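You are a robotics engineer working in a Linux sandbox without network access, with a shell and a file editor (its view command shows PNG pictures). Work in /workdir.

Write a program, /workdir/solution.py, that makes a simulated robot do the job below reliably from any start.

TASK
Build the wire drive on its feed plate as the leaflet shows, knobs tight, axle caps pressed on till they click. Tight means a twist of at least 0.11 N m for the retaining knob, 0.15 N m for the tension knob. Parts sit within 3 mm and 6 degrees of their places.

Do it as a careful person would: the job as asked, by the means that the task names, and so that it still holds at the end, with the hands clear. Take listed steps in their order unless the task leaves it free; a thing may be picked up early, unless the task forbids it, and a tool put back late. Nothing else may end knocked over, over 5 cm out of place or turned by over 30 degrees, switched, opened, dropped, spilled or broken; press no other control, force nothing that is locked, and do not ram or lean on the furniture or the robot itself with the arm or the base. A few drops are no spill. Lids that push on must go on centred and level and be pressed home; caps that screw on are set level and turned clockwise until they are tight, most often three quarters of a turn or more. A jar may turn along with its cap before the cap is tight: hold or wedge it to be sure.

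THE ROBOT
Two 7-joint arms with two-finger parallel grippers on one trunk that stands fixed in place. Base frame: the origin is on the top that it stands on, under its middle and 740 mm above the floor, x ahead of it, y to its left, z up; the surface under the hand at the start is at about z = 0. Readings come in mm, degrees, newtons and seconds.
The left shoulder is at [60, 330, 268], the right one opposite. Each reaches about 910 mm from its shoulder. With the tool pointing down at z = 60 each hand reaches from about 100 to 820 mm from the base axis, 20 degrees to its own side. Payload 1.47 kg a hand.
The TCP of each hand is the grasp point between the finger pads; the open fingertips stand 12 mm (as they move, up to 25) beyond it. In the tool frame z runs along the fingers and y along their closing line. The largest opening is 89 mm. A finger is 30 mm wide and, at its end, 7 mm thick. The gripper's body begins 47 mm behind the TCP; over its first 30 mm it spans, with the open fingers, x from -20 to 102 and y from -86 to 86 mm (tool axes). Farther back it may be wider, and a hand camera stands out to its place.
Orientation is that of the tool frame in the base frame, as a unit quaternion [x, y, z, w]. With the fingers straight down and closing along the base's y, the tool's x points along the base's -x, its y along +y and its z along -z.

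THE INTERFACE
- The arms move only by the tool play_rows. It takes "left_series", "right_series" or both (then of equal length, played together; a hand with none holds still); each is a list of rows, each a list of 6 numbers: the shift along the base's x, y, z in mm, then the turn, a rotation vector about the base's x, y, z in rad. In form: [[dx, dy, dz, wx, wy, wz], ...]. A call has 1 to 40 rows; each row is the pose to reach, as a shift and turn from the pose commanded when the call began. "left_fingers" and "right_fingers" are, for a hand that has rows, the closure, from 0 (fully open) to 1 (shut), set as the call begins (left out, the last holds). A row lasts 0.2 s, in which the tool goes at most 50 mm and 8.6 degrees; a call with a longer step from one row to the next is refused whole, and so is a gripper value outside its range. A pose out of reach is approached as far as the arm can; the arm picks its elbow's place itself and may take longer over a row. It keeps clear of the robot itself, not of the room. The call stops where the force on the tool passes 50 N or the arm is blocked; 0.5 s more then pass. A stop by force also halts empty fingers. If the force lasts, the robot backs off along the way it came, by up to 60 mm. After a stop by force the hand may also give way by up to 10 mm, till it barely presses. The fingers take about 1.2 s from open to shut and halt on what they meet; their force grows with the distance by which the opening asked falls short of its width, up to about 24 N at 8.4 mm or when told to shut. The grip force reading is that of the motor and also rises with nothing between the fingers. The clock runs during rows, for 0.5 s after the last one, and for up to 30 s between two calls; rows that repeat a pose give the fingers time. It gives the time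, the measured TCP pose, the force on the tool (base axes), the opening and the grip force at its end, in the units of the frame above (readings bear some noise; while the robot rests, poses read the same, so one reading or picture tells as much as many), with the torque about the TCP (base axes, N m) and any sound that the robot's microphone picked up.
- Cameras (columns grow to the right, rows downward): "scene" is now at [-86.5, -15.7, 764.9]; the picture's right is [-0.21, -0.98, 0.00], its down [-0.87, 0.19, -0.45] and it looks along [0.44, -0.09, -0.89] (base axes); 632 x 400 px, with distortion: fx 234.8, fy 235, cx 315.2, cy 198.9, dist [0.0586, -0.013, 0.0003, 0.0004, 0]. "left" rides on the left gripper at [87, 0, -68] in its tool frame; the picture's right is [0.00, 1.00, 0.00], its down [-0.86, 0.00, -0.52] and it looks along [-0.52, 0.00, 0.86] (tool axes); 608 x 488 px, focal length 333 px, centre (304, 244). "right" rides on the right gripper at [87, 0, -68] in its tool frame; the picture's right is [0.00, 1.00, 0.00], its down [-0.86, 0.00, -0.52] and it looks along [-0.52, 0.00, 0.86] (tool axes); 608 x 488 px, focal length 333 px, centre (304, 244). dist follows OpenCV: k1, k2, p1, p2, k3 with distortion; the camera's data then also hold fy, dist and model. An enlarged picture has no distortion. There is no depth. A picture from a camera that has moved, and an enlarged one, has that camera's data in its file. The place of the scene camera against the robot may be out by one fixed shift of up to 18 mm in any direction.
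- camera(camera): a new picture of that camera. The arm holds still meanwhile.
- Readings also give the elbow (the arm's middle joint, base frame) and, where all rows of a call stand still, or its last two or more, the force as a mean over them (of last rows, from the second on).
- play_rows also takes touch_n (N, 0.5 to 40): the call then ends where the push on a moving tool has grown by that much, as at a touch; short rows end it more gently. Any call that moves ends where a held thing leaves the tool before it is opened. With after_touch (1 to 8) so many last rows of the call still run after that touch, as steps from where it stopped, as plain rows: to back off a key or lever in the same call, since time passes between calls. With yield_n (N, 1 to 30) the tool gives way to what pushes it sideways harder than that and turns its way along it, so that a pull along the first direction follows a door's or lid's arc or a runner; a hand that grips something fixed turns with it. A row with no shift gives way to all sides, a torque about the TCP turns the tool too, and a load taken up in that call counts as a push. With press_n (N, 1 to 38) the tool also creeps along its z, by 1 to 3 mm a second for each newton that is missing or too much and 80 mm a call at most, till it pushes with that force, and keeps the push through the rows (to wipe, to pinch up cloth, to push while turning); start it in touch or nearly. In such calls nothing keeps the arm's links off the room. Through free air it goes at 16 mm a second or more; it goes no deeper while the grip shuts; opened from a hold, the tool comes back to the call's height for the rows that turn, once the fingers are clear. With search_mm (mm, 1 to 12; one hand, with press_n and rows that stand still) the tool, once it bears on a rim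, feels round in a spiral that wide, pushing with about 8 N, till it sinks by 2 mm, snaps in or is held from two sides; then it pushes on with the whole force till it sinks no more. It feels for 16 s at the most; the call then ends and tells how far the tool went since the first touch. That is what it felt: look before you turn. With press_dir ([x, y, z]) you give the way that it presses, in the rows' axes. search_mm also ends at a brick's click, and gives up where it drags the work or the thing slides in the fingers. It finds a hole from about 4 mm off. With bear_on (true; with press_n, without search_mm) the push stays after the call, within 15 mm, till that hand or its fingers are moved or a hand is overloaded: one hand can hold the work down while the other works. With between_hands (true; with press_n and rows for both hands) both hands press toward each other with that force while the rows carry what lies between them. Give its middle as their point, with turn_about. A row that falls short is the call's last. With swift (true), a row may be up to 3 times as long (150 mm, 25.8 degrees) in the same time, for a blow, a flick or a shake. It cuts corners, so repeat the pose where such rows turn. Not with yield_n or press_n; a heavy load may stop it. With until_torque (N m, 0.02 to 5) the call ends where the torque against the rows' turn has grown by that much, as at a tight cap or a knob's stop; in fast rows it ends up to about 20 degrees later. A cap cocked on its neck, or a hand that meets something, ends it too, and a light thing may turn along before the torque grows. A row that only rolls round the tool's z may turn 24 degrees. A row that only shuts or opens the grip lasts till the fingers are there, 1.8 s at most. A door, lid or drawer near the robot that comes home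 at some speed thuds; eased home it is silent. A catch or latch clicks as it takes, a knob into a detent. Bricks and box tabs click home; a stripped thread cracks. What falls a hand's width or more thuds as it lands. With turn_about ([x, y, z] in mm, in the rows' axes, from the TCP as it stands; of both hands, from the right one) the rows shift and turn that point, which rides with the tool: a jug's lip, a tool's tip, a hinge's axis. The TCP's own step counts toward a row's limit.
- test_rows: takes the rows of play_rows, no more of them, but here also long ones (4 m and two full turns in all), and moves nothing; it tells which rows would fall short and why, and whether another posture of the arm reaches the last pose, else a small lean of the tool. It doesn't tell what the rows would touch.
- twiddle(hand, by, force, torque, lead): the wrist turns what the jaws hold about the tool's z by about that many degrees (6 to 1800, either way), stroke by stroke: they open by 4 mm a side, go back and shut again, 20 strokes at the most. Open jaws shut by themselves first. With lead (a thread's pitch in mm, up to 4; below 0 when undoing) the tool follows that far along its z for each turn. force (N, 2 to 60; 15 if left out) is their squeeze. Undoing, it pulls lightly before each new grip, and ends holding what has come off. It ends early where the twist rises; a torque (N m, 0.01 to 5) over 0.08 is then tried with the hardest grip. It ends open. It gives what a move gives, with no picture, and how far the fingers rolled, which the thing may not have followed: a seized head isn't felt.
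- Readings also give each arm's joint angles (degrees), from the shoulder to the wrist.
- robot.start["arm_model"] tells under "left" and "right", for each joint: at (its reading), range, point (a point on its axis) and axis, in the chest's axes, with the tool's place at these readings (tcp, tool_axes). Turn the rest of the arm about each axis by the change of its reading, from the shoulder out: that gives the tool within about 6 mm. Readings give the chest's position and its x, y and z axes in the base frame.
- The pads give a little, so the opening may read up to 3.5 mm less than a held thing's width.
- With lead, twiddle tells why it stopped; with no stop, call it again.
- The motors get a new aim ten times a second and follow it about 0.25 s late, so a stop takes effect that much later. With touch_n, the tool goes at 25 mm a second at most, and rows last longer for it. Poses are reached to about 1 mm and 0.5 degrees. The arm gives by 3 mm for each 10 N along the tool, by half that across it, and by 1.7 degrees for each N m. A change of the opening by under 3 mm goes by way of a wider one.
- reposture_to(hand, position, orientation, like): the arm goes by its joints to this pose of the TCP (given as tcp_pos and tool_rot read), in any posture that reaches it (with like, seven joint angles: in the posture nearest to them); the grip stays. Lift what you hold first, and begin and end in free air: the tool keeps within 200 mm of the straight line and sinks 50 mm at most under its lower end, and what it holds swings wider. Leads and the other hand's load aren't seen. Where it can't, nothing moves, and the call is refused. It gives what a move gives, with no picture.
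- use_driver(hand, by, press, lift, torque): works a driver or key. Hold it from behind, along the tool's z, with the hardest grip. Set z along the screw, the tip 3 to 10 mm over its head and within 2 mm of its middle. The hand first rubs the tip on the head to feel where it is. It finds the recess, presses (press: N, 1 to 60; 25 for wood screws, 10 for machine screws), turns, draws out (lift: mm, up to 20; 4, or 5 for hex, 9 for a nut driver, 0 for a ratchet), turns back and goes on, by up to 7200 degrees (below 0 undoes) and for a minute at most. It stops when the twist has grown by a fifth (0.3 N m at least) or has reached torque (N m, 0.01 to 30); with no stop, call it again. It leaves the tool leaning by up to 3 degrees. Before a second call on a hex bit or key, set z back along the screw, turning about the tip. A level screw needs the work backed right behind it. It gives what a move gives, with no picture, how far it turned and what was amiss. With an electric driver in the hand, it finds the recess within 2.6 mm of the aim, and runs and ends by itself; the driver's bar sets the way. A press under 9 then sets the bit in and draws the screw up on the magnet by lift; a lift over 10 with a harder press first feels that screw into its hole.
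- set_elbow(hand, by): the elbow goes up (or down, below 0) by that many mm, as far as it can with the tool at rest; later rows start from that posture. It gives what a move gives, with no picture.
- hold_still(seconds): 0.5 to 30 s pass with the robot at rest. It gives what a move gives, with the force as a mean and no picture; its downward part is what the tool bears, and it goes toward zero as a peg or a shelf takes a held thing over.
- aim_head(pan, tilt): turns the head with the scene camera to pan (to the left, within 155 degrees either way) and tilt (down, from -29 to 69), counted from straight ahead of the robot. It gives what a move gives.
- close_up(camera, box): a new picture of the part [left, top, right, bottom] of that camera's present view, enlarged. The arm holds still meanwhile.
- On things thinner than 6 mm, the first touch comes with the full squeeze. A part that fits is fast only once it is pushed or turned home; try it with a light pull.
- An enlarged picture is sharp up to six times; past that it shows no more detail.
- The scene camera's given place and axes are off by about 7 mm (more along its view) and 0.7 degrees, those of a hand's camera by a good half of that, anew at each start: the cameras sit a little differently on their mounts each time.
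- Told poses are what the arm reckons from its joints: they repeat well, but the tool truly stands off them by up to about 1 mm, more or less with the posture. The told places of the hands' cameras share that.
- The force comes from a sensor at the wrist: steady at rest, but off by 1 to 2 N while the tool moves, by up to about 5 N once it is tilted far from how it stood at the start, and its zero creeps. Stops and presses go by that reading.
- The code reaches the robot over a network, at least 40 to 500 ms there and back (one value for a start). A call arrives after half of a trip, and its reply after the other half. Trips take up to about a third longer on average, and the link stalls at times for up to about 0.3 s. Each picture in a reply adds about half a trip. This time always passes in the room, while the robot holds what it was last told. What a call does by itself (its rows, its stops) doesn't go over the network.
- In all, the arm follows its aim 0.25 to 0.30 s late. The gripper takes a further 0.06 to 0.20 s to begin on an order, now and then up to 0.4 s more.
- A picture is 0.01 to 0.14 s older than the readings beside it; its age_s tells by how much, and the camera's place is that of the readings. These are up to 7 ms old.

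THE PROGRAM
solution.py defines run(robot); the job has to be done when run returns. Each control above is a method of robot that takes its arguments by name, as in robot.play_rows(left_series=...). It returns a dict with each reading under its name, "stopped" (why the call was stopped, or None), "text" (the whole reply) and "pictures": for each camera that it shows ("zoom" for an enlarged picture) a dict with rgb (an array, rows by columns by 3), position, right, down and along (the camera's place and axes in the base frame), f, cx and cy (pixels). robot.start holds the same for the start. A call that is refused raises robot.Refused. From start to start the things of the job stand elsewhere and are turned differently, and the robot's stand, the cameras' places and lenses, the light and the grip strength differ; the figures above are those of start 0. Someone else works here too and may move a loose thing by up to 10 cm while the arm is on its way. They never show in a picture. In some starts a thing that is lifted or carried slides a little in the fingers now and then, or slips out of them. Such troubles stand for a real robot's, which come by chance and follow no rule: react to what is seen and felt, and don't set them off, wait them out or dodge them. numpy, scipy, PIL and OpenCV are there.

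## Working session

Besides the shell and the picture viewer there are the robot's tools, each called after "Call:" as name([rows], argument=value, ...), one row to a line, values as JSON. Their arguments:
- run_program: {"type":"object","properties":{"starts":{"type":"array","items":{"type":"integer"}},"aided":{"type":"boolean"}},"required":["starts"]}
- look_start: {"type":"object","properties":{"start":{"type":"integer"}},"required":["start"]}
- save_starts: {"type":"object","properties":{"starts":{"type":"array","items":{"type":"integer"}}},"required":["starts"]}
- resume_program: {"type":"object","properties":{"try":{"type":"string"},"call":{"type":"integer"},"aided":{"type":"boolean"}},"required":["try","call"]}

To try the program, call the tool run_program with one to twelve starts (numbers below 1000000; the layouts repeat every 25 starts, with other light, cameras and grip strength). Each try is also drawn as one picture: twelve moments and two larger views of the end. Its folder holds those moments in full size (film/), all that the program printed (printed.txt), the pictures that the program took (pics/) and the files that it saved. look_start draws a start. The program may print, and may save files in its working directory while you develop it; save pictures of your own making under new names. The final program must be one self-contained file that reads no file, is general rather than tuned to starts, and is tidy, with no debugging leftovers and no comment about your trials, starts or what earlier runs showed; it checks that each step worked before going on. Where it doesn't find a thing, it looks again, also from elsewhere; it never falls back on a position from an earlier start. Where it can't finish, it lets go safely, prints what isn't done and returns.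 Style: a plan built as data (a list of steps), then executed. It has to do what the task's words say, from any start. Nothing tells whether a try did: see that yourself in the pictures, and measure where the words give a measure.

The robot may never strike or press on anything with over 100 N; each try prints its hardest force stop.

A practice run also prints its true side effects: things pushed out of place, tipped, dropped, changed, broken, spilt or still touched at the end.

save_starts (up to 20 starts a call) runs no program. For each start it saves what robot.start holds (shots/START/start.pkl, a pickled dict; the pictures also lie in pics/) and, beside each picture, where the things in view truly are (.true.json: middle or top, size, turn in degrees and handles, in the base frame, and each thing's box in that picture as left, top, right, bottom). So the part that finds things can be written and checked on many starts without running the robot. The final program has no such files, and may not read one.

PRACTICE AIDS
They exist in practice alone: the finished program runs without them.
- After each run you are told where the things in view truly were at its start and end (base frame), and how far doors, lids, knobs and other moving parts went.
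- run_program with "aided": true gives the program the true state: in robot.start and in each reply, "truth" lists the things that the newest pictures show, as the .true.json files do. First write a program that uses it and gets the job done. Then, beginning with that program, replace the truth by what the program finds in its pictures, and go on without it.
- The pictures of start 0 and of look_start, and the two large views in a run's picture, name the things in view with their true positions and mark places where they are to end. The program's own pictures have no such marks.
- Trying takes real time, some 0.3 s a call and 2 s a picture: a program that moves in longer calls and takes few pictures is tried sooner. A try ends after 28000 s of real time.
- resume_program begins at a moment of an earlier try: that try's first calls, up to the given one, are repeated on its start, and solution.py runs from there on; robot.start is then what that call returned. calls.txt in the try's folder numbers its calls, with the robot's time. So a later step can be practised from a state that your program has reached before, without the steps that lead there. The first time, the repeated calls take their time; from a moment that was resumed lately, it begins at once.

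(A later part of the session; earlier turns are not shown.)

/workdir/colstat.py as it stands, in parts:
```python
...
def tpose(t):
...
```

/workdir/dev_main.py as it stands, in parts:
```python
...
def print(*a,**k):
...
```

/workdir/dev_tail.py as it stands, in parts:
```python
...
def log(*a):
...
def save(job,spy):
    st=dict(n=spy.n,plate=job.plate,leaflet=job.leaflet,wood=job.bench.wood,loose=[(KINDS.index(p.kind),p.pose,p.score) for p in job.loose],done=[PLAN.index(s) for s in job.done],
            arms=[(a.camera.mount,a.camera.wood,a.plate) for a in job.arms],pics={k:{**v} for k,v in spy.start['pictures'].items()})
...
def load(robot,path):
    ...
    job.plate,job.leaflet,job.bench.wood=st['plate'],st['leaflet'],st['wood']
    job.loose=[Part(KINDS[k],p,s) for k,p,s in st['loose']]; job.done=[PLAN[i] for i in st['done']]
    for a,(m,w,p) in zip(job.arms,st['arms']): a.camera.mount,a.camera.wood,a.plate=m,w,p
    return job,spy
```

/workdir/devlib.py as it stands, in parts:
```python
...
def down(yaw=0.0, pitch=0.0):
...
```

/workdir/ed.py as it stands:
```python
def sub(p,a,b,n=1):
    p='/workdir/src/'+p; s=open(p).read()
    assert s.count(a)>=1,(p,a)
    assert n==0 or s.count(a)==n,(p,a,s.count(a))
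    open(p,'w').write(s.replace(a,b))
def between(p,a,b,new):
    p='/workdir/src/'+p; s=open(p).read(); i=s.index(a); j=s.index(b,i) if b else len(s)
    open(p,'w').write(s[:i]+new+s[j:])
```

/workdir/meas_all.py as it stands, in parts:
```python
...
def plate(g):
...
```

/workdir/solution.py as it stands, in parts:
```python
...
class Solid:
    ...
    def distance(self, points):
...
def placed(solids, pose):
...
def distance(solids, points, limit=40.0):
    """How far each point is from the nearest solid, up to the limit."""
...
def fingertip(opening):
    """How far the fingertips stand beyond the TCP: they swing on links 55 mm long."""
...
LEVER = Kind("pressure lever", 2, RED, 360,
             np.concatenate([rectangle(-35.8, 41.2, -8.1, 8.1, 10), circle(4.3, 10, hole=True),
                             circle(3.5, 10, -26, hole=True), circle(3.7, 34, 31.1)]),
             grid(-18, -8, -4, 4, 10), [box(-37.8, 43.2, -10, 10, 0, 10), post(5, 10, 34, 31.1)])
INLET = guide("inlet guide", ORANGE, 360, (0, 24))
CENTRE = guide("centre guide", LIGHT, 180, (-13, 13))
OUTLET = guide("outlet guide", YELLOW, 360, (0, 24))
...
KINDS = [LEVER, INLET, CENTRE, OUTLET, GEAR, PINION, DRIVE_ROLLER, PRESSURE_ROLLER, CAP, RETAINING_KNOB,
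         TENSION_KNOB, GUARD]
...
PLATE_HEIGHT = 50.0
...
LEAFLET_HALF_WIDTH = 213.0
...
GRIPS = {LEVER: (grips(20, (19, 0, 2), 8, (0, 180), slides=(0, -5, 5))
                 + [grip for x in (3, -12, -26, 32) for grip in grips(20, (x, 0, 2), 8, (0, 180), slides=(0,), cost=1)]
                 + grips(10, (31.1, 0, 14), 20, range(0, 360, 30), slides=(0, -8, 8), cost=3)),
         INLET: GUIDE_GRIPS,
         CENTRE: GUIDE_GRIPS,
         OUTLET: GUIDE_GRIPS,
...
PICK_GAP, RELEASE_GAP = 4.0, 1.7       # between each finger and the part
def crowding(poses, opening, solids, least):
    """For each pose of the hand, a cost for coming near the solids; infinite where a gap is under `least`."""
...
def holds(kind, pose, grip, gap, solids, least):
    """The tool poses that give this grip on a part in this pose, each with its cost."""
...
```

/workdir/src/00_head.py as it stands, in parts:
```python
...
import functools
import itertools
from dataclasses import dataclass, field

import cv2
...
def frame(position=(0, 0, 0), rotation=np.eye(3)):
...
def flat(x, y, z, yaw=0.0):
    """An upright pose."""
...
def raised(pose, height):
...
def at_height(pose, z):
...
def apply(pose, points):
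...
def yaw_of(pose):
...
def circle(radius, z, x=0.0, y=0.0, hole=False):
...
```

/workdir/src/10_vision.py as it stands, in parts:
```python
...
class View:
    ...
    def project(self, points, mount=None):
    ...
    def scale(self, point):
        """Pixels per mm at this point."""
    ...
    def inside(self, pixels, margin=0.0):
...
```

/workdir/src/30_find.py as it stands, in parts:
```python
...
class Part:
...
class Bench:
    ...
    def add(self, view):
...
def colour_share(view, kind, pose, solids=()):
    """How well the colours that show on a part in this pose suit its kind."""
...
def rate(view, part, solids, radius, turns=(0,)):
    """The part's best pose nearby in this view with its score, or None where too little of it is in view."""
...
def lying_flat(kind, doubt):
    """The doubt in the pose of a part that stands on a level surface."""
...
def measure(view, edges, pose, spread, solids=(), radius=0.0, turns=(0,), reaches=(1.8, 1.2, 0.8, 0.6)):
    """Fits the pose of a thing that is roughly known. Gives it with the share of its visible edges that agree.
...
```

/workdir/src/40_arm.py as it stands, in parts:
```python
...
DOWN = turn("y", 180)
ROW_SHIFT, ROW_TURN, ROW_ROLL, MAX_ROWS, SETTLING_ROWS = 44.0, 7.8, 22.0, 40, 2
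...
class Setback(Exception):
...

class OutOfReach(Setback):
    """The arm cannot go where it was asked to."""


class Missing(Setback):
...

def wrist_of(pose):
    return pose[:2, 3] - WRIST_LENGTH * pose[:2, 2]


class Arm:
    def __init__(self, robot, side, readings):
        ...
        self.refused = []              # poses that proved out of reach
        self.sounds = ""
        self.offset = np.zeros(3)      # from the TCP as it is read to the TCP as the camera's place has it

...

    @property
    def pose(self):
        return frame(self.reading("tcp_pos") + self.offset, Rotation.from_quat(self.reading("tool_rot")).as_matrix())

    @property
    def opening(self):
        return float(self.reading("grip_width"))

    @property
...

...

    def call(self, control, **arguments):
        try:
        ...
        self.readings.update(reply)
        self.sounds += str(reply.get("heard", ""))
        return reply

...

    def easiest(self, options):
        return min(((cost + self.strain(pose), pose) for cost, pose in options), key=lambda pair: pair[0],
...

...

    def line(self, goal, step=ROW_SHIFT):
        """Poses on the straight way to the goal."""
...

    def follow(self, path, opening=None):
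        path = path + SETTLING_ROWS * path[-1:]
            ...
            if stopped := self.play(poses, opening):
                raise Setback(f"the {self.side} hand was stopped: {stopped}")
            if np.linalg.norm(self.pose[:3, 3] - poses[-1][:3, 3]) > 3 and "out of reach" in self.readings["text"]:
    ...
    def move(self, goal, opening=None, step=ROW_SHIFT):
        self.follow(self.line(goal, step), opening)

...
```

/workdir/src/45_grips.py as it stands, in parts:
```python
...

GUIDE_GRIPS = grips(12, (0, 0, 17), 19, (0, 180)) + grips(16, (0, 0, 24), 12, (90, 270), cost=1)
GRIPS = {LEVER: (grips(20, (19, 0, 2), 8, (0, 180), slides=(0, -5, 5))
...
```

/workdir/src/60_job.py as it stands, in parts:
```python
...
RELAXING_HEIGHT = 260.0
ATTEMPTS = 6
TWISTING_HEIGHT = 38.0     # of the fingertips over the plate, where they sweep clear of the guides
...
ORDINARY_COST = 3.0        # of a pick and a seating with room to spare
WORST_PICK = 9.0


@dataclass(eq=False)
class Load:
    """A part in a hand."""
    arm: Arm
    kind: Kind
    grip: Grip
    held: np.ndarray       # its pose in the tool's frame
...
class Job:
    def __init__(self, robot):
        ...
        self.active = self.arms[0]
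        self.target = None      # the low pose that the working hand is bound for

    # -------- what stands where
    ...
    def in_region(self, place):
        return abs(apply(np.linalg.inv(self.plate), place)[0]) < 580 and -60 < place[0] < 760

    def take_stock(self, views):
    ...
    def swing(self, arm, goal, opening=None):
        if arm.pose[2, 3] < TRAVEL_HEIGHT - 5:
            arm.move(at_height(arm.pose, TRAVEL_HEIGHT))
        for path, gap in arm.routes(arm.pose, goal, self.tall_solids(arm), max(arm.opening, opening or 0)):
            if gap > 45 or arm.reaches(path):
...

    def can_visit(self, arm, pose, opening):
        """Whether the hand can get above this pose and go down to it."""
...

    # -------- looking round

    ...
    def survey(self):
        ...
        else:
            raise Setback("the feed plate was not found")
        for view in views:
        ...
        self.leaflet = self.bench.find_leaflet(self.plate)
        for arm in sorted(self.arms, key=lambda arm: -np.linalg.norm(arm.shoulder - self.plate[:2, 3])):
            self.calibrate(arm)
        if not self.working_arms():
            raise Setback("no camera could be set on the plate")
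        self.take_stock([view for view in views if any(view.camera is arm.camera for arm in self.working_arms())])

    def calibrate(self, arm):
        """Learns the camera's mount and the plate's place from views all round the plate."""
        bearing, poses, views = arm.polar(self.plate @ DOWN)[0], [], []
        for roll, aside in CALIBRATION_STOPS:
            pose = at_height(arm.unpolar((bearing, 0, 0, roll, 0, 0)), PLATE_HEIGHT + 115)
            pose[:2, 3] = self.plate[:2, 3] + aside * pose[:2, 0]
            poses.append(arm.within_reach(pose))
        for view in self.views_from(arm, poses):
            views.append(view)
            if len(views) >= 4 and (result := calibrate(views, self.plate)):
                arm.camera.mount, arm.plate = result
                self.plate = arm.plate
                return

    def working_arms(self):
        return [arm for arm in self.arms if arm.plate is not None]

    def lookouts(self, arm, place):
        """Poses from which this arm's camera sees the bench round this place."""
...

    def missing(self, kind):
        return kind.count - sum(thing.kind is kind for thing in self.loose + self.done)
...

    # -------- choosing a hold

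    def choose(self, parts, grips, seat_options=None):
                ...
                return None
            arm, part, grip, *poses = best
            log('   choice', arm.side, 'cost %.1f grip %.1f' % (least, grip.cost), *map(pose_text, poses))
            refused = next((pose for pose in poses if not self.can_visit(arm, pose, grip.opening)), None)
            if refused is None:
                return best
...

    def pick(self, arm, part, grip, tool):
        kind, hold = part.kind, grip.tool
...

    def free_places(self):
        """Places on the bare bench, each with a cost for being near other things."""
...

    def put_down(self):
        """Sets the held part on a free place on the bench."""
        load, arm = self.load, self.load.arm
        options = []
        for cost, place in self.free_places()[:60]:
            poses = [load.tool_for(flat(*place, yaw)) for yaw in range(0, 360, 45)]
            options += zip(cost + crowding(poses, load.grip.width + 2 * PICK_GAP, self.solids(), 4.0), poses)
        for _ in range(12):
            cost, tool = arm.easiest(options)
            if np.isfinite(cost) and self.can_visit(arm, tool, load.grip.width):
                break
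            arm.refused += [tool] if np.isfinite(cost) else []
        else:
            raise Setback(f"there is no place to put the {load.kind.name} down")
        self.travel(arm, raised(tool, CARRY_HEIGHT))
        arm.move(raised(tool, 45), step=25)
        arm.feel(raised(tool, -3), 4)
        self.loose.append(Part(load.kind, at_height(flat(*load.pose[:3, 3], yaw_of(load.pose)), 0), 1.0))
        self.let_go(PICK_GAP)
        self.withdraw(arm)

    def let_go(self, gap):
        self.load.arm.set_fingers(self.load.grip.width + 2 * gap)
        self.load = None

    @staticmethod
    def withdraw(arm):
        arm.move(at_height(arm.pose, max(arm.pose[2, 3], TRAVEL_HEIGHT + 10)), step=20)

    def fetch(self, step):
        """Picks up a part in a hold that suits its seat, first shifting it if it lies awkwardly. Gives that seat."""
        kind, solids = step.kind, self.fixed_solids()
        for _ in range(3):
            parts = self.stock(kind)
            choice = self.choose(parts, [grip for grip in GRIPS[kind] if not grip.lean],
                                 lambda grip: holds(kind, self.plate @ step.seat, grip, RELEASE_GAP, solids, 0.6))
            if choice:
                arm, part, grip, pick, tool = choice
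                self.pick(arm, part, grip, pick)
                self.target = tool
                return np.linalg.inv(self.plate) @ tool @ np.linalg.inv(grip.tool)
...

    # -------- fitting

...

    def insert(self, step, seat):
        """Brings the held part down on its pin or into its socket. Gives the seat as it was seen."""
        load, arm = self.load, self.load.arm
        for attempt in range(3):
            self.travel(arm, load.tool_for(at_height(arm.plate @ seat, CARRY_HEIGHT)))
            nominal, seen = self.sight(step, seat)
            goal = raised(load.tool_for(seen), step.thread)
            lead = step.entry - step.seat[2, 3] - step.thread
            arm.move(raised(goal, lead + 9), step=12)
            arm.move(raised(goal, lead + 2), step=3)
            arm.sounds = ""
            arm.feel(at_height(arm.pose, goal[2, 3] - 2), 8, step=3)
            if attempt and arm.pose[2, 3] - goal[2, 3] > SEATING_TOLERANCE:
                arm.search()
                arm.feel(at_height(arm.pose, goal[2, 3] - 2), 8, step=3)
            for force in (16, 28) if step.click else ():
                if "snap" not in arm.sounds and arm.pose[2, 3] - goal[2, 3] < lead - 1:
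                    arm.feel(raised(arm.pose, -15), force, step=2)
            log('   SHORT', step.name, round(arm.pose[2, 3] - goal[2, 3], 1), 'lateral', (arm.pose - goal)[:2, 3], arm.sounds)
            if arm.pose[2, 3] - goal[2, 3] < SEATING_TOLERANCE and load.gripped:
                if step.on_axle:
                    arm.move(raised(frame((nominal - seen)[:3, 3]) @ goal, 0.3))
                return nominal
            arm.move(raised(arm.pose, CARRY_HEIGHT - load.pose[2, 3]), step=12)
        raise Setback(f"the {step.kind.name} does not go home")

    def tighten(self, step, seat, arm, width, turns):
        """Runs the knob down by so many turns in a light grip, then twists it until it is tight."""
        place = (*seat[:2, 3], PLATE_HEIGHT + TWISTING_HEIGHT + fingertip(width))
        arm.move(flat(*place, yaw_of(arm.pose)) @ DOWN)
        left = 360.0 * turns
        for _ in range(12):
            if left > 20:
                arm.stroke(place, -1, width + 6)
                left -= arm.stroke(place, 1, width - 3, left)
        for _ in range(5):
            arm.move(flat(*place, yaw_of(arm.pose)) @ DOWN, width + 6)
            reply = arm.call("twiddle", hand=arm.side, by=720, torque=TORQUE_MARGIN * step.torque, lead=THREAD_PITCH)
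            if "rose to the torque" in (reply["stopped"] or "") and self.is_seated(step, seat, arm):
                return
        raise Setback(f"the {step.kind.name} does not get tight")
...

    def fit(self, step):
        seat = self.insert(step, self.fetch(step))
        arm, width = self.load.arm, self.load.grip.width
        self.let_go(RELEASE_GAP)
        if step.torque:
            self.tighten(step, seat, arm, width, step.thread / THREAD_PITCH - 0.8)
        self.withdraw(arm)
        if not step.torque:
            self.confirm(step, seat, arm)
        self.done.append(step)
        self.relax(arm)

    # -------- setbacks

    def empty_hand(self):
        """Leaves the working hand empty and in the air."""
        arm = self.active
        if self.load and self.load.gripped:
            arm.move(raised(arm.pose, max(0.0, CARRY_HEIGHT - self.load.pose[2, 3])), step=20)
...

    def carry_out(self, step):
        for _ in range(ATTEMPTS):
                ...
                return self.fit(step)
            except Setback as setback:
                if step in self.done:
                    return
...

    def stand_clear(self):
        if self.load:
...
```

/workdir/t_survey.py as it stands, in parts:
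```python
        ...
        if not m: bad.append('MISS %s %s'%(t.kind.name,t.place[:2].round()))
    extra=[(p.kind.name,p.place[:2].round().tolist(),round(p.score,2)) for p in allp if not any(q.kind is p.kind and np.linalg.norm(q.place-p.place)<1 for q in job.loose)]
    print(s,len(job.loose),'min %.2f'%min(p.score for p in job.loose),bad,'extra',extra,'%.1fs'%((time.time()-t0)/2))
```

```bash
cd /workdir; cat sv.py t_plan.py; grep -h "sight" runs/031_start4/log.txt | awk 'NR%1==0' | cut -c1-120 | head -50
```

```text
from dv import *
from t_hard import truth
from colstat import tpose
DIRS={s:d for d in sorted(glob.glob('/workdir/runs/03[145]_start*')) for s in [int(d.split('start')[1])]}
class Fake:
    class Refused(Exception): pass
    def __init__(s,st): s.start={'pictures':st['pics']}
def job_of(s,state='state00.pkl',d=None):
    st=pickle.load(open((d or DIRS[s])+'/'+state,'rb')); job=Job(Fake(st))
    job.plate,job.leaflet,job.bench.wood=st['plate'],st['leaflet'],st['wood']
    job.loose=[Part(KINDS[k],p,sc) for k,p,sc in st['loose']]; job.done=[PLAN[i] for i in st['done']]
    for a,(m,w,p) in zip(job.arms,st['arms']): a.camera.mount,a.camera.wood,a.plate=m,w,p
    return job
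def views_of(s,job,n=8):
    fs=[f for f in sorted(glob.glob(DIRS[s]+'/pics/*.png')) if '/000_' not in f and 'zoom' not in f][:n]
    return [View(loadpic(f),job.arms['right' in f].camera) for f in fs]
def crops(views,place,half=45,size=200,z=15):
    out=[]
    for v in views:
        p=v.project([*place[:2],z])
        if v.inside(p,5) and v.sees(np.array([[*place[:2],z+10.]]))[0]:
            r=half*v.scale([*place[:2],z])
            M=np.array([[size/2/r,0,size/2-p[0]*size/2/r],[0,size/2/r,size/2-p[1]*size/2/r]])
            out.append(cv2.warpAffine(v.rgb,M,(size,size),flags=cv2.INTER_CUBIC))
    return out
def sheet(rows,n=8,size=200,path='/workdir/v/m.png'):
    im=np.zeros((len(rows)*size,n*size,3),np.uint8)
    for i,r in enumerate(rows):
        for j,c in enumerate(r[:n]): im[i*size:(i+1)*size,j*size:(j+1)*size]=c
    cv2.imwrite(path,im[...,::-1])
if __name__=='__main__':
    rows=[]
    for s,place in ((5,(195,-47)),(12,(396,-299)),(18,(362,-262))):
        job=job_of(s); rows.append(crops(views_of(s,job,16),place))
    for s in (13,18,1):
        job=job_of(s); T=[tpose(t) for t in truth(s) if t['name']=='centre guide'][0][1]
        for p in job.loose:
            if p.kind is CENTRE and np.linalg.norm(p.place-T[:3,3])>10 and np.linalg.norm(p.place[:2]-(362,-262))>20:
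                print(s,p.place,p.score); rows.append(crops(views_of(s,job,16),p.place))
    sheet(rows)
from sv import *
import time,sys,dv
LAST=[None]
def _log(*a): LAST[0]=a
dv.log=_log; dv.pose_text=lambda p:''
Arm.parked=property(lambda s:False)
Job.can_visit=lambda *a:True
def direct(job,step,parts):
    kind,solids=step.kind,job.fixed_solids()
    return job.choose(parts,[g for g in GRIPS[kind] if g.firm],lambda grip:holds(kind,job.plate@step.seat,grip,grip.width+2*RELEASE_GAP,solids,0.6))
def desc(job,c):
    arm,part,grip,tool=c[:4]
    return '%s lean%d gap%.1f lift%.0f %s cl%.1f'%(arm.side[0],grip.lean,grip.gap,apply(grip.tool,(0,0,fingertip(grip.width)))[2],LAST[0][2],distance(job.solids(part)+KEEP_OUT,apply(tool,hand_skin(grip.opening))).min())
if __name__=='__main__':
  print({k.name:(len(g),sum(x.firm for x in g)) for k,g in GRIPS.items()})
  for s in map(int,sys.argv[1:]) if sys.argv[1:] else sorted(DIRS):
    job=job_of(s); job.loose=[]; job.take_stock(views_of(s,job)); t0=time.time(); out=[]
    for step in PLAN:
        parts=[p for p in job.loose if p.kind is step.kind]; t1=time.time()
        c=direct(job,step,parts)
        if c is None:
            c=job.choose(parts,GRIPS[step.kind])
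            out.append('%s%s: %s %.0fs'%(step.kind.name,[p.place[:2].round().astype(int).tolist() for p in parts],'NONE' if c is None else 'move '+desc(job,c),time.time()-t1))
        elif float(LAST[0][2].split()[1])>7: out.append('%s direct %s'%(step.kind.name,desc(job,c)))
        job.loose.remove(c[1] if c else parts[0]); job.done.append(step)
    print(s,job.plate[:2,3].round(),'%.0fs'%(time.time()-t0),*out,sep='\n     ',flush=True)
   measure 40 sight d [-0.25 -0.12 -0.13] dyaw 0.01 tilt [0. 0.] share 0.93 n 160
   measure 41 sight d [-0.11 -0.16 -0.73] dyaw 0.29 tilt [0.04 0.22] share 0.90 n 171
   measure 46 sight d [ 0.08 -0.13 -0.18] dyaw -0.02 tilt [ 0. -0.] share 0.90 n 52
   measure 47 sight d [ 0.2  -0.25 -0.49] dyaw -0.15 tilt [0.29 0.23] share 0.99 n 157
   measure 52 sight d [-0.2   0.08 -0.11] dyaw -0.02 tilt [ 0. -0.] share 0.89 n 148
   measure 53 sight d [ 0.39  0.31 -0.34] dyaw -0.00 tilt [0.21 0.17] share 1.00 n 24
   measure 58 sight d [-0.16 -0.59 -0.3 ] dyaw 0.02 tilt [0. 0.] share 0.87 n 167
   measure 59 sight d [ 0.04 -0.83  0.08] dyaw 0.18 tilt [ 0.12 -0.43] share 0.95 n 41
   measure 64 sight d [-0.18 -0.2  -0.19] dyaw 0.02 tilt [-0. -0.] share 1.00 n 109
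   measure 65 sight d [-0.85 -0.31 -0.06] dyaw -0.28 tilt [-0.51  0.72] share 1.00 n 46
   measure 78 sight d [-0.03 -0.3  -0.33] dyaw -0.01 tilt [ 0. -0.] share 0.89 n 75
   measure 79 sight d [ 0.65  0.06 -0.25] dyaw -0.00 tilt [-0.02 -0.18] share 0.96 n 90
   measure 87 sight d [ 0.04  0.03 -0.22] dyaw -0.00 tilt [0. 0.] share 0.79 n 78
   measure 88 sight d [ 0.14  0.29 -0.15] dyaw -0.00 tilt [-0.06 -0.05] share 0.97 n 93
   measure 93 sight d [ 0.02 -0.28 -0.13] dyaw -0.02 tilt [-0. -0.] share 0.90 n 108
   measure 94 sight d [-0.22  0.65 -0.14] dyaw 0.00 tilt [0.08 0.14] share 0.96 n 53
   measure 99 sight d [-0.61 -0.4  -0.23] dyaw -0.00 tilt [ 0. -0.] share 0.76 n 100
   measure 100 sight d [ 0.27 -0.91 -0.53] dyaw -0.00 tilt [ 0.02 -0.37] share 1.00 n 88
   measure 105 sight d [-0.02 -0.42 -0.49] dyaw -0.01 tilt [ 0. -0.] share 1.00 n 81
   measure 106 sight d [ 0.09 -0.09 -0.1 ] dyaw 0.00 tilt [0.1  0.14] share 1.00 n 87
   measure 111 sight d [-0.34 -0.46 -0.01] dyaw 0.00 tilt [0. 0.] share 1.00 n 40
   measure 112 sight d [0.76 0.54 0.  ] dyaw 0.00 tilt [0. 0.] share 1.00 n 18
   measure 113 sight d [-0.27  0.    0.22] dyaw -0.00 tilt [ 0.44 -0.13] share 1.00 n 160
   measure 121 sight d [ 0.04 -0.05 -0.02] dyaw 0.00 tilt [-0. -0.] share 1.00 n 41
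   measure 122 sight d [1.07 0.11 0.  ] dyaw 0.00 tilt [ 0. -0.] share 1.00 n 18
   measure 123 sight d [-0.07 -0.26  0.1 ] dyaw -0.00 tilt [ 0.49 -0.31] share 1.00 n 163
   measure 128 sight d [-0.15 -0.02 -0.05] dyaw -0.00 tilt [0. 0.] share 0.95 n 39
   measure 129 sight d [0.1  0.02 0.  ] dyaw 0.00 tilt [0. 0.] share 1.00 n 18
   measure 130 sight d [-0.07 -0.08 -0.15] dyaw 0.00 tilt [ 0.09 -0.33] share 0.97 n 32
   measure 138 sight d [-0.05 -0.15 -0.06] dyaw 0.01 tilt [ 0. -0.] share 1.00 n 52
   measure 139 sight d [0.04 0.37 0.  ] dyaw 0.00 tilt [ 0. -0.] share 1.00 n 18
   measure 140 sight d [ 0.16 -0.3  -0.17] dyaw 0.00 tilt [ 0.34 -0.27] share 0.89 n 37
   measure 145 sight d [-0.11 -0.17 -0.08] dyaw 0.02 tilt [-0. -0.] share 1.00 n 54
   measure 146 sight d [-0.08  0.21  0.09] dyaw 0.00 tilt [0.21 0.14] share 0.87 n 54
   measure 147 sight d [-0.2  -0.17 -0.05] dyaw 0.01 tilt [-0. -0.] share 0.98 n 53
   measure 148 sight d [-0.35  0.2  -0.01] dyaw -0.00 tilt [-0.22 -0.19] share 0.84 n 55
   measure 156 sight d [-0.06 -0.27 -0.02] dyaw -0.00 tilt [-0. -0.] share 0.98 n 52
   measure 157 sight d [-0.4   0.19  0.03] dyaw -0.00 tilt [-0.51  0.3 ] share 0.91 n 56
   measure 162 sight d [-0.06 -0.17 -0.03] dyaw -0.01 tilt [-0. -0.] share 0.95 n 123
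   measure 163 sight d [0.61 0.43 0.  ] dyaw -0.00 tilt [0.18 0.05] share 0.96 n 50
   measure 168 sight d [-0.2  -0.12 -0.02] dyaw 0.02 tilt [-0. -0.] share 0.95 n 124
   measure 169 sight d [-0.02 -0.28  0.28] dyaw -0.00 tilt [ 0.12 -0.35] share 0.94 n 50
   measure 174 sight d [0.52 0.25 0.07] dyaw 0.00 tilt [-0. -0.] share 0.93 n 42
   measure 175 sight d [-0.13  0.59  0.15] dyaw -0.07 tilt [0.14 0.36] share 0.99 n 218
```

```bash
cd /workdir; cat > /tmp/e1.py <<'EOF'
import sys; sys.path.insert(0,'/workdir')
from ed import *
F='60_job.py'
sub(F,'ATTEMPTS = 6','ATTEMPTS = 8')
sub(F,'WORST_PICK = 9.0\n','WORST_PICK = 9.0\nSURE_NOSE = 0.7\n')
sub(F,'''        self.target = None      # the low pose that the working hand is bound for
''','')
sub(F,'''        return abs(apply(np.linalg.inv(self.plate), place)[0]) < 580 and -60 < place[0] < 760
''','''        if self.leaflet is not None:
            across, behind, _ = apply(np.linalg.inv(self.leaflet), place)
            if abs(across) < LEAFLET_HALF_WIDTH and behind > 0:
                return False
        return abs(apply(np.linalg.inv(self.plate), place)[0]) < 580 and -60 < place[0] < 760
''')
sub(F,'''        if arm.pose[2, 3] < TRAVEL_HEIGHT - 5:
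            arm.move(at_height(arm.pose, TRAVEL_HEIGHT))
''','''        if arm.pose[2, 3] < TRAVEL_HEIGHT - 5:
            arm.move(hovering(arm.pose))
''')
between(F,'    def can_visit(','    # -------- looking round','''    def can_visit(self, arm, pose, above):
        """Whether the hand, as wide as it is now, can get to `above` and go down from there to this pose."""
        descent = straight(above, raised(pose, -2), 13)
        for path, _ in arm.routes(hovering(arm.pose), above, self.tall_solids(arm), arm.opening):
            return arm.reaches(thinned(path, MAX_ROWS - len(descent)) + descent)
        return False

''')
between(F,'        for arm in sorted(self.arms, key=lambda arm: -np.linalg.norm','    def working_arms','''        for arm in sorted(self.arms, key=lambda arm: -np.linalg.norm(arm.shoulder - self.plate[:2, 3])):
            views += self.calibrate(arm)
        if not self.working_arms():
            raise Impasse("no camera could be set on the plate")
        self.take_stock([view for view in views if any(view.camera is arm.camera for arm in self.working_arms())])
        for kind in KINDS:
            self.search(kind, kind.count, (1,))

    def calibrate(self, arm):
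        """Learns the camera's mount and the plate's place from views all round the plate, and gives these views."""
        bearing, poses, views = arm.polar(self.plate @ DOWN)[0], [], []
        for roll, aside in CALIBRATION_STOPS:
            pose = at_height(arm.unpolar((bearing, 0, 0, roll, 0, 0)), PLATE_HEIGHT + 115)
            pose[:2, 3] = self.plate[:2, 3] + aside * pose[:2, 0]
            poses.append(arm.within_reach(pose))
        for view in self.views_from(arm, poses):
            views.append(view)
            if len(views) >= 4 and (result := calibrate(views, self.plate)):
                arm.camera.mount, arm.plate = result
                self.plate = arm.plate
                break
        return views

''')
sub(F,'raise Setback("the feed plate was not found")','raise Impasse("the feed plate was not found")')
between(F,'    def missing(self, kind):','    # -------- choosing a hold','''    def parts(self, kind):
        return [part for part in self.loose if part.kind is kind]

    def missing(self, kind):
        return kind.count - sum(thing.kind is kind for thing in self.loose + self.done)

    def look_round(self, kind, place, tries):
        """Looks at the bench round this place from several sides, until the parts of this kind are accounted for."""
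        for arm in sorted(self.working_arms(), key=lambda arm: arm.parked * 200 + np.linalg.norm(arm.shoulder - place[:2])):
            for view in self.views_from(arm, self.lookouts(arm, place)):
                self.bench.add(view)
                self.take_stock([view])
                tries -= 1
                if not tries or (self.missing(kind) <= 0 and all(part.oriented for part in self.parts(kind))):
                    return

    def search(self, kind, count, rounds):
        """Searches the bench until so many loose parts of this kind are known; each round takes its number of looks."""
        places = apply(self.plate, [(x, 0, -PLATE_HEIGHT) for x in (0, 220, -220, 440, -440)])
        for tries, place, x in itertools.product(rounds, places, (170, 470)):
            if len(self.parts(kind)) < count:
                self.look_round(kind, np.array([x, place[1], 0]), tries)

    def stock(self, kind):
        """The loose parts of this kind, with a new look where there is none or it is unclear how one points."""
        for part in self.parts(kind):
            if not part.oriented:
                self.look_round(kind, part.place, 5)
        self.search(kind, 1, (1, 3))
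        if not self.parts(kind):
            raise Impasse(f"no {kind.name} was found")
        return self.parts(kind)

''')
sub(F,'''            arm, part, grip, *poses = best
''','''            arm, part, grip, *poses = best
            self.make_way(arm)
            arm.set_fingers(grip.opening)
''')
sub(F,'not self.can_visit(arm, pose, grip.opening)), None)','not self.can_visit(arm, pose, hovering(pose))), None)')
between(F,'    def pick(self','    def free_places','''    def locate(self, view, part, doubt, radius, least):
        """Brings the pose of a loose part up to date."""
        kind, solids = part.kind, self.solids(part)
        pose, share = measure(view, kind.edges, part.pose, lying_flat(kind, doubt), solids, radius,
                              (-6, -3, 0, 3, 6) if kind.period and doubt > 1 else (0,))
        log('   COLOUR', kind.name, round(colour_share(view, kind, pose, solids), 2))
        if share < least:
            raise Missing(part)
        part.pose = pose

    def pick(self, arm, part, grip, tool):
        kind, hold = part.kind, grip.tool
        part.pose = tool @ np.linalg.inv(hold)
        clear = kind.height - apply(hold, (0, 0, fingertip(grip.width)))[2] + 16 * np.sin(np.radians(abs(grip.lean)))
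        with arm.bound_for(tool):
            self.travel(arm, hovering(tool), grip.opening)
            self.locate(arm.look(), part, 2, 8, 0.35)
            arm.move(drawn_back(part.pose @ hold, clear + 28), step=20)
            self.locate(arm.look_at(apply(part.pose, kind.edges[:, 0]), 6), part, 1, 3, 0.5)
            arm.move(drawn_back(part.pose @ hold, clear + 4), step=10)
            if grip.gap < WIDE_GAP:
                arm.move(drawn_back(part.pose @ hold, clear + 2))
            if arm.feel(part.pose @ hold, 5):
                raise Obstructed(f"the fingers met something beside the {kind.name}")
        arm.set_fingers(0)
        load = Load(arm, part, grip, np.linalg.inv(arm.pose) @ part.pose)
        if not load.gripped:
            raise Missing(part)
        self.loose.remove(part)
        self.load = load
        load.held[1, 3] = np.linalg.inv(hold)[1, 3]
        pose, _ = measure(arm.look_at(apply(load.pose, kind.edges[:, 0]), 4), kind.edges, load.pose, lying_flat(kind, 1),
                          placed(kind.solids, load.pose))
        load.held = np.linalg.inv(arm.pose) @ pose
        arm.move(drawn_back(arm.pose, CARRY_HEIGHT), step=25)

''')
sub(F,'''    arm: Arm
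    kind: Kind
    grip: Grip''','''    arm: Arm
    part: Part
    grip: Grip''')
between(F,'    def put_down(self','    # -------- fitting','''    def put_down(self):
        """Sets the held part on a free place on the bench."""
        load, arm, options = self.load, self.load.arm, []
        for cost, place in self.free_places()[:60]:
            poses = [load.tool_for(flat(*place, yaw)) for yaw in range(0, 360, 45)]
            options += zip(cost + crowding(poses, load.grip.width + 2 * WIDE_GAP, self.solids(), 4.0), poses)
        for _ in range(12):
            cost, tool = arm.easiest(options)
            if not np.isfinite(cost):
                break
            if self.can_visit(arm, tool, raised(tool, CARRY_HEIGHT)):
                with arm.bound_for(tool):
                    self.travel(arm, raised(tool, CARRY_HEIGHT))
                    arm.move(raised(tool, 45), step=25)
                    arm.feel(raised(tool, -3), 4)
                load.part.pose = flat(*load.pose[:2, 3], 0, yaw_of(load.pose))
                self.loose.append(load.part)
                self.let_go(WIDE_GAP)
                return self.withdraw(arm)
            arm.refused.append(tool)
        arm.refused.clear()
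        raise Setback(f"there is no place to put the {load.part.kind.name} down")

    def let_go(self, gap):
        self.load.arm.set_fingers(self.load.grip.width + 2 * gap)
        self.load = None

    @staticmethod
    def withdraw(arm):
        arm.move(hovering(arm.pose, TRAVEL_HEIGHT + 10), step=20)

    def make_room(self, parts):
        """Shifts one of these parts to a free place, or else a neighbour that is in the fingers' way."""
        def apart(other):
            return distance([solid for part in parts for solid in part.solids], other.place[None], 100.0)[0]

        neighbours = sorted((other for other in self.loose if other not in parts and apart(other) < 70), key=apart)
        for group in [parts] + [[other] for other in neighbours]:
            if choice := self.choose(group, GRIPS[group[0].kind]):
                self.pick(*choice)
                return self.put_down()
        for arm in self.arms:
            arm.refused.clear()
        raise Setback(f"there is no way to hold the {parts[0].kind.name}")

    def fetch(self, step):
        """Picks up a part in a hold that suits its seat, first shifting it if it lies awkwardly. Gives that seat."""
        kind, solids = step.kind, self.fixed_solids()

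        def seat_options(grip):
            return holds(kind, self.plate @ step.seat, grip, grip.width + 2 * RELEASE_GAP, solids, 0.6)

        for _ in range(4):
            parts = self.stock(kind)
            firm = [grip for grip in GRIPS[kind] if grip.firm]
            if choice := self.choose([part for part in parts if part.oriented], firm, seat_options):
                arm, part, grip, at_bench, at_seat = choice
                self.pick(arm, part, grip, at_bench)
                return np.linalg.inv(self.plate) @ at_seat @ np.linalg.inv(grip.tool)
            self.make_room(parts)
        raise Setback(f"there is no good hold on the {kind.name}")

''')
between(F,'    def insert(self','    def tighten(','''    def insert(self, step, seat):
        """Brings the held part down on its pin or into its socket. Gives the seat as it was seen."""
        load, arm = self.load, self.load.arm
        lead = step.entry - step.seat[2, 3] - step.thread
        for attempt in range(3):
            self.travel(arm, load.tool_for(at_height(arm.plate @ seat, CARRY_HEIGHT)))
            nominal, seen = self.sight(step, seat)
            goal = raised(load.tool_for(seen), step.thread)
            arm.move(raised(goal, lead + 10), step=12)
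            for height in (3.5, 2.5, 1.5):
                arm.move(raised(goal, lead + height), step=3)
                if np.linalg.norm((arm.pose - goal)[:2, 3]) < 0.5:
                    break
            arm.sounds = []
            arm.feel(at_height(arm.pose, goal[2, 3] - 2), 8, step=3)
            if attempt and arm.pose[2, 3] - goal[2, 3] > SEATING_TOLERANCE:
                arm.search()
                arm.feel(at_height(arm.pose, goal[2, 3] - 2), 8, step=3)
            if step.click and not arm.clicked and SEATING_TOLERANCE < arm.pose[2, 3] - goal[2, 3] < lead - 2:
                arm.feel(at_height(arm.pose, goal[2, 3] - 6), 16, step=2)
            log('   SHORT', step.name, round(arm.pose[2, 3] - goal[2, 3], 1), 'lateral', (arm.pose - goal)[:2, 3], arm.sounds)
            if arm.pose[2, 3] - goal[2, 3] < SEATING_TOLERANCE and load.gripped:
                if step.on_axle:
                    arm.move(at_height(frame((nominal - seen)[:3, 3]) @ goal, arm.pose[2, 3]))
                return nominal
            arm.move(raised(arm.pose, CARRY_HEIGHT - load.pose[2, 3]), step=12)
        raise Setback(f"the {step.kind.name} does not go home")

    @staticmethod
    def press_home(step, seat, arm):
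        """Presses on a cap with the shut fingers, harder each time, until it clicks or proves to be down."""
        top = flat(*seat[:2, 3], seat[2, 3] + step.kind.height + fingertip(0), yaw_of(arm.pose)) @ DOWN
        arm.move(raised(top, 15), step=20)
        arm.set_fingers(0)
        for force in (15, 28):
            arm.feel(raised(top, -12), force, step=2)
            height = arm.pose[2, 3] - top[2, 3]
            log('   PRESSED', round(height, 1), arm.sounds)
            arm.move(raised(top, 6))
            if arm.clicked:
                return
        if height > 1:
            raise Impasse(f"the {step.kind.name} does not click")

''')
between(F,'    def fit(self','    # -------- setbacks','''    def fit(self, step):
        seat = self.fetch(step)
        arm, width = self.load.arm, self.load.grip.width
        with arm.bound_for(self.load.tool_for(self.plate @ seat)):
            seat = self.insert(step, seat)
        self.let_go(RELEASE_GAP)
        if step.torque:
            self.tighten(step, seat, arm, width, step.thread / THREAD_PITCH - 0.8)
        if step.click and not arm.clicked:
            self.press_home(step, seat, arm)
            arm.set_fingers(width + 2 * WIDE_GAP)
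        self.withdraw(arm)
        if not step.torque:
            self.confirm(step, seat, arm)
        self.done.append(step)
        self.relax(arm)

''')
between(F,'    def carry_out(self','    def stand_clear','''    def recover(self, step, setback):
        place = self.active.pose[:3, 3] * (1, 1, 0)
        if isinstance(setback, Missing):
            self.loose.remove(setback.part)
            place = setback.part.place
        self.empty_hand()
        if not isinstance(setback, OutOfReach):
            self.look_round(step.kind, place, 5)

    def carry_out(self, step):
        setback = None
        for arm in self.arms:
            arm.refused.clear()
        for _ in range(ATTEMPTS):
            try:
                if setback:
                    self.recover(step, setback)
                self.fit(step)
            except Setback as error:
                setback = error
                print(f"{step.name}: {setback}")
            if step in self.done:
                return
        raise Impasse(f"{step.name} failed {ATTEMPTS} times")

''')
sub(F,'''    except Setback as setback:
        print(f"Stopping: {setback}")''','''    except (Setback, Impasse) as error:
        print(f"Stopping: {error}")''')
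sub(F,'SURE_NOSE = 0.7\n','')

A='40_arm.py'
sub(A,'''class OutOfReach(Setback):
    """The arm cannot go where it was asked to."""
''','''class Impasse(Exception):
    """The job cannot go on."""


class Obstructed(Setback):
    """The hand did not get where it was sent."""


class OutOfReach(Obstructed):
    """The arm cannot go where it was asked to."""
''')
sub(A,'''def wrist_of(pose):''','''def straight(start, goal, step):
    """Poses on the straight way to the goal."""
    shift = goal[:3, 3] - start[:3, 3]
    spin = Rotation.from_matrix(goal[:3, :3] @ start[:3, :3].T).as_rotvec()
    count = max(1, int(np.ceil(max(np.linalg.norm(shift) / step, np.degrees(np.linalg.norm(spin)) / ROW_TURN))))
    return [frame(start[:3, 3] + shift * share, Rotation.from_rotvec(spin * share).as_matrix() @ start[:3, :3])
            for share in np.linspace(0, 1, count + 1)[1:]]


def wrist_of(pose):''')
between(A,'    def line(self','    def follow(','')
sub(A,'self.line(goal, step)','straight(self.pose, goal, step)',2)
sub(A,'        self.sounds = ""\n','        self.sounds = []\n')
sub(A,'''        self.sounds += str(reply.get("heard", ""))
''','''        self.sounds += re.findall("snap|pop", str(reply.get("heard", "")))
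''')
sub(A,'''    def call(self, control''','''    @property
    def clicked(self):
        """Whether a cap was heard to snap on, and not to pop off again."""
        return self.sounds[-1:] == ["snap"]

    def call(self, control''')
sub(A,'''    def easiest(self, options):''','''    @contextlib.contextmanager
    def bound_for(self, pose):
        """Notes the pose as one to shun if the hand fails to get there."""
        try:
            yield
        except Obstructed:
            self.refused.append(pose)
            raise

    def easiest(self, options):''')
sub(A,'raise Setback(f"the {self.side} hand was stopped: {stopped}")','raise Obstructed(f"the {self.side} hand was stopped: {stopped}")',3)
sub('00_head.py','import itertools\n','import itertools\nimport re\n')
sub('30_find.py','''    @property
    def place(self):
        return self.pose[:3, 3]
''','''    @property
    def place(self):
        return self.pose[:3, 3]

    @property
    def oriented(self):
        return self.kind not in NOSED or self.nose > 0.6
''')
EOF
python3 /tmp/e1.py && python3 - <<'EOF'
import re
p='/workdir/dev_tail.py'; s=open(p).read()
s=s.replace("(KINDS.index(p.kind),p.pose,p.score) for p in job.loose]","(KINDS.index(p.kind),p.pose,p.score,p.nose) for p in job.loose]")
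s=s.replace("job.loose=[Part(KINDS[k],p,s) for k,p,s in st['loose']]","job.loose=[Part(KINDS[k],*r) for k,*r in st['loose']]")
s=s.replace("wood=job.bench.wood,","wood=job.bench.wood,active=job.arms.index(job.active),")
s=s.replace("    return job,spy","    job.active=job.arms[st.get('active',0)]\n    return job,spy")
s=s.replace("round(p.score,2))","round(p.score,2),*([round(p.nose,1)] if p.kind in NOSED else []))")
open(p,'w').write(s)
p='/workdir/sv.py'; s=open(p).read()
s=s.replace("job.loose=[Part(KINDS[k],p,sc) for k,p,sc in st['loose']]","job.loose=[Part(KINDS[k],*r) for k,*r in st['loose']]")
open(p,'w').write(s)
p='/workdir/t_plan.py'; s=open(p).read()
s=s.replace("Job.can_visit=lambda *a:True","Job.can_visit=lambda *a:True\nJob.make_way=lambda *a:None\nArm.set_fingers=lambda *a:None")
open(p,'w').write(s)
EOF
./build.sh dev; python3 -m pyflakes solution.py 2>&1 | head; cat dv.py | head -20; cat t_hard.py | head -20
```

```text
1726 solution.py
python3.13: No module named pyflakes
import glob,json,pickle,os
exec(''.join(open(f).read() for f in sorted(glob.glob('/workdir/src/*.py'))))
def loadpic(f):
    d=json.load(open(f[:-4]+'.json')); d['rgb']=cv2.imread(f)[...,::-1].copy(); return d
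def draw(view,edges,ok=None,im=None,k=1):
    if im is None: im=cv2.resize(view.rgb,None,fx=k,fy=k,interpolation=cv2.INTER_CUBIC).copy()
    for i,p in enumerate(view.project(edges[:,0])):
        if abs(p).max()<5000: cv2.circle(im,(int(((p[0]+.5)*k-.5)*16),int(((p[1]+.5)*k-.5)*16)),14,(0,255,0) if ok is None or ok[i] else (255,0,255),-1,cv2.LINE_AA,4)
    return im
from mont import mont
np.set_printoptions(suppress=True,precision=2,linewidth=170)
from dv import *
import json,glob
from colstat import tpose
def truth(s):
    out=[]
    for f in sorted(glob.glob(f'shots/{s}/pics/*.true.json')):
        d=json.load(open(f))
        for t in (d if isinstance(d,list) else d.get('things',d)):
            if not any(o['name']==t['name'] and np.linalg.norm(np.array(o['centre'])-t['centre'])<3 for o in out): out.append(t)
    return out
if __name__=='__main__':
  for s in range(20):
    T=truth(s); line=[]
    for t in T:
        c=np.array(t['centre'][:2]); d={k:np.linalg.norm(c-v) for k,v in SHOULDERS.items()}
        near=min(d.values()); far=max(d.values()); m=np.linalg.norm(c)
        if near<185 or m<130 or near>680: line.append('%s(%d,%d) n%d f%d m%d'%(t['name'].split()[-2][:4]+t['name'].split()[-1][:4],*c,near,far,m))
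    print(s,len(T),'; '.join(line))
```

```bash
cd /workdir; cat > /tmp/t2.py <<'EOF'
import sys; sys.path.insert(0,'/workdir')
from t_plan import *
job=job_of(2); job.loose=[]; V=views_of(2,job,16); job.take_stock(V)
p=job.parts(OUTLET)[0]; print(p.place,yaw_of(p.pose),p.nose,job.plate[:3,3],yaw_of(job.plate))
print([ (t['name'],t['centre'],t.get('turn')) for t in truth(2) if 'outlet' in t['name']], [ (tpose(t)[1][:3,3],yaw_of(tpose(t)[1])) for t in truth(2) if 'outlet' in t['name']])
print(apply(np.linalg.inv(job.plate),p.place))
for q in job.loose:
    if np.linalg.norm(q.place-p.place)<110: print(q.kind.name,q.place,yaw_of(q.pose))
for st in PLAN[:4]: job.done.append(st)
job.loose=[q for q in job.loose if q.kind not in (LEVER,INLET,CENTRE)]
c=job.choose([p],GRIPS[OUTLET]); print(c and desc(job,c))
sheet([crops(V,p.place,70,300)],5,300)
EOF
python3 /tmp/t2.py
```

```text
[348.68 -27.46  -0.  ] 63.975843459214786 0.0 [301.43  91.37  50.  ] -89.92842217141208
[('outlet guide', [342.0, -36.0, 18.0], None)] [(array([345.76, -28.94,   0.  ]), np.float64(-117.99999999999999))]
[118.89  47.1  -50.  ]
drive roller [366.58 -98.97   0.  ] 4.000000000000036
outlet guide [348.68 -27.46  -0.  ] 63.975843459214786
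None
```

View /workdir/v/m.png

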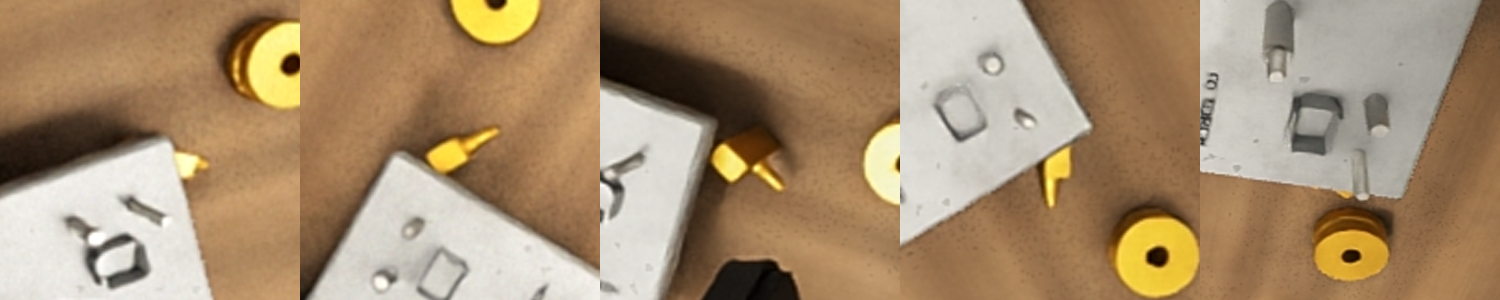

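```bash
cd /workdir; cat > /tmp/e2.py <<'EOF'
import sys; sys.path.insert(0,'/workdir')
from ed import *
G='45_grips.py'
sub(G,'GUIDE_GRIPS = grips(12, (0, 0, 17), 19, (0, 180)) + grips(16, (0, 0, 24), 12, (90, 270), cost=1)',
'''GUIDE_GRIPS = (grips(12, (0, 0, 17), 19, (0, 180)) + grips(16, (0, 0, 24), 12, (90, 270), cost=1)
               + grips(12, (0, 0, 17), 19, (0, 180), slides=(-16,), cost=2)
               + grips(12, (0, 0, 17), 19, (0, 180), slides=(-18.5,), cost=5))''')
F='60_job.py'
sub(F,'''            arm.move(drawn_back(part.pose @ hold, clear + 4), step=10)
''','''            if not np.isfinite(crowding([part.pose @ hold], grip.opening, self.solids(part), 0.5)[0]):
                raise Setback(f"the {kind.name} has less room round it than it seemed")
            arm.move(drawn_back(part.pose @ hold, clear + 4), step=10)
''')
EOF
python3 /tmp/e2.py; python3 /tmp/t2.py | tail -1; python3 t_plan.py 1 7 3
```

```text
None
{'pressure lever': (1608, 116), 'inlet guide': (800, 40), 'centre guide': (800, 40), 'outlet guide': (800, 40), 'carrier gear': (118, 10), 'motor pinion': (152, 10), 'drive roller': (164, 10), 'pressure roller': (288, 20), 'axle cap': (150, 10), 'retaining knob': (230, 16), 'tension knob': (152, 10), 'gear guard': (256, 16)}
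1
     [300. 289.]
     5s
     carrier gear direct l lean0 gap4.0 lift2 cost 8.0 grip 0.0 cl33.3
     carrier gear direct l lean0 gap4.0 lift2 cost 7.8 grip 0.0 cl31.4
     motor pinion[[54, 526]]: move l lean-7 gap4.0 lift15 cost 2.2 grip 0.7 cl40.0 0s
     drive roller direct l lean0 gap4.0 lift3 cost 8.1 grip 0.0 cl15.4
     drive roller direct r lean0 gap4.0 lift3 cost 8.0 grip 0.0 cl40.0
     retaining knob[[211, 273]]: move r lean0 gap4.0 lift10 cost 6.1 grip 1.5 cl4.7 3s
7
     [250. -10.]
     3s
     centre guide[[55, -64]]: move l lean-7 gap4.0 lift19 cost 1.3 grip 0.7 cl10.6 0s
     outlet guide[[350, 36]]: move l lean0 gap4.0 lift30 cost 2.0 grip 0.7 cl4.6 0s
     carrier gear direct l lean0 gap4.0 lift2 cost 7.3 grip 0.0 cl15.1
     carrier gear direct r lean0 gap4.0 lift2 cost 7.3 grip 0.0 cl40.0
     drive roller direct r lean0 gap4.0 lift3 cost 7.8 grip 0.0 cl13.3
     drive roller direct r lean0 gap4.0 lift3 cost 7.9 grip 0.0 cl27.4
     axle cap[[96, 252]]: move r lean-20 gap4.0 lift8 cost 4.9 grip 2.6 cl6.0 1s
3
     [301. 190.]
     6s
     carrier gear direct l lean0 gap4.0 lift2 cost 7.5 grip 0.0 cl14.2
     carrier gear direct l lean0 gap4.0 lift2 cost 7.4 grip 0.0 cl17.8
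     drive roller direct r lean0 gap4.0 lift3 cost 10.0 grip 0.0 cl14.2
     drive roller[[389, 246]]: move l lean-20 gap4.0 lift8 cost 9.6 grip 3.3 cl1.5 4s
     retaining knob direct r lean0 gap4.0 lift5 cost 9.9 grip 1.0 cl4.8
```

```bash
cd /workdir; cat > /tmp/t2.py <<'EOF'
import sys; sys.path.insert(0,'/workdir')
from t_plan import *
job=job_of(2); job.loose=[]; V=views_of(2,job,18); job.take_stock(V)
p=job.parts(OUTLET)[0]; print(p.place,yaw_of(p.pose),p.nose)
for v in V:
    r=rate(v,p,job.solids(p),5.0)
    if r:
        pose,sh=measure(v,OUTLET.edges,r.pose,lying_flat(OUTLET,2),job.solids(p),3,(-4,-2,0,2,4)); print(round(r.score,2),pose[:2,3],round(yaw_of(pose)),round(sh,2),round(v.scale(p.place),2))
for st in PLAN[:4]: job.done.append(st)
job.loose=[q for q in job.loose if q.kind not in (LEVER,INLET,CENTRE)]
for pose in (flat(345.76,-28.94,0,-118),flat(347,-28,0,-118)):
    p.pose=pose
    c=job.choose([p],GRIPS[OUTLET]); print(c and desc(job,c))
print([t for t in truth(2) if 'outlet' in t['name'] or 'plate' in t['name']])
EOF
python3 /tmp/t2.py; ls runs/034_start2/film | head -3
```

```text
[348.68 -27.46  -0.  ] 63.975843459214786 0.0
0.63 [346.6  -27.08] 63 1.0 0.81
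0.82 [347.   -26.87] 60 1.0 0.84
0.84 [348.7  -27.53] 62 0.95 0.8
0.63 [346.99 -28.25] 60 1.0 0.81
None
None
[{'name': 'outlet guide', 'centre': [342.0, -36.0, 18.0], 'size': [32.0, 12.0, 36.0], 'yaw': 62.0, 'tilt': 0, 'foot_top_z': [0.0, 36.0], 'box': [24, 82, 37, 102]}]
00_0s.png
01_8s.png
02_16s.png
```

```bash
cd /workdir; cat > /tmp/t3.py <<'EOF'
import sys; sys.path.insert(0,'/workdir')
from sv import *
job=job_of(2); V=views_of(2,job,18)
rows=[]
out=[]
for v in V:
    for corner in ((112,65),(112,-65),(-112,65),(-112,-65)):
        c=apply(job.plate,(*corner,-25)); e=apply(np.linalg.inv(job.plate),v.eye)
        if v.inside(v.project(c),40) and (e[0]*np.sign(corner[0])>200):
            im=v.rgb.copy()
            p=v.project(c); r=60*v.scale(c); size=360
            M=np.array([[size/2/r,0,size/2-p[0]*size/2/r],[0,size/2/r,size/2-p[1]*size/2/r]])
            im=cv2.warpAffine(im,M,(size,size),flags=cv2.INTER_CUBIC)
            for q in v.project(apply(job.plate,[(*corner,z) for z in (-50,-40,-30,-20,-10,0)])):
                q=M@[*q,1]; cv2.circle(im,(int(q[0]),int(q[1])),2,(255,0,0),-1)
            out.append(im)
print(len(out)); sheet([out[:4],out[4:8]],4,360)
EOF
python3 /tmp/t3.py
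```

```text
3
```

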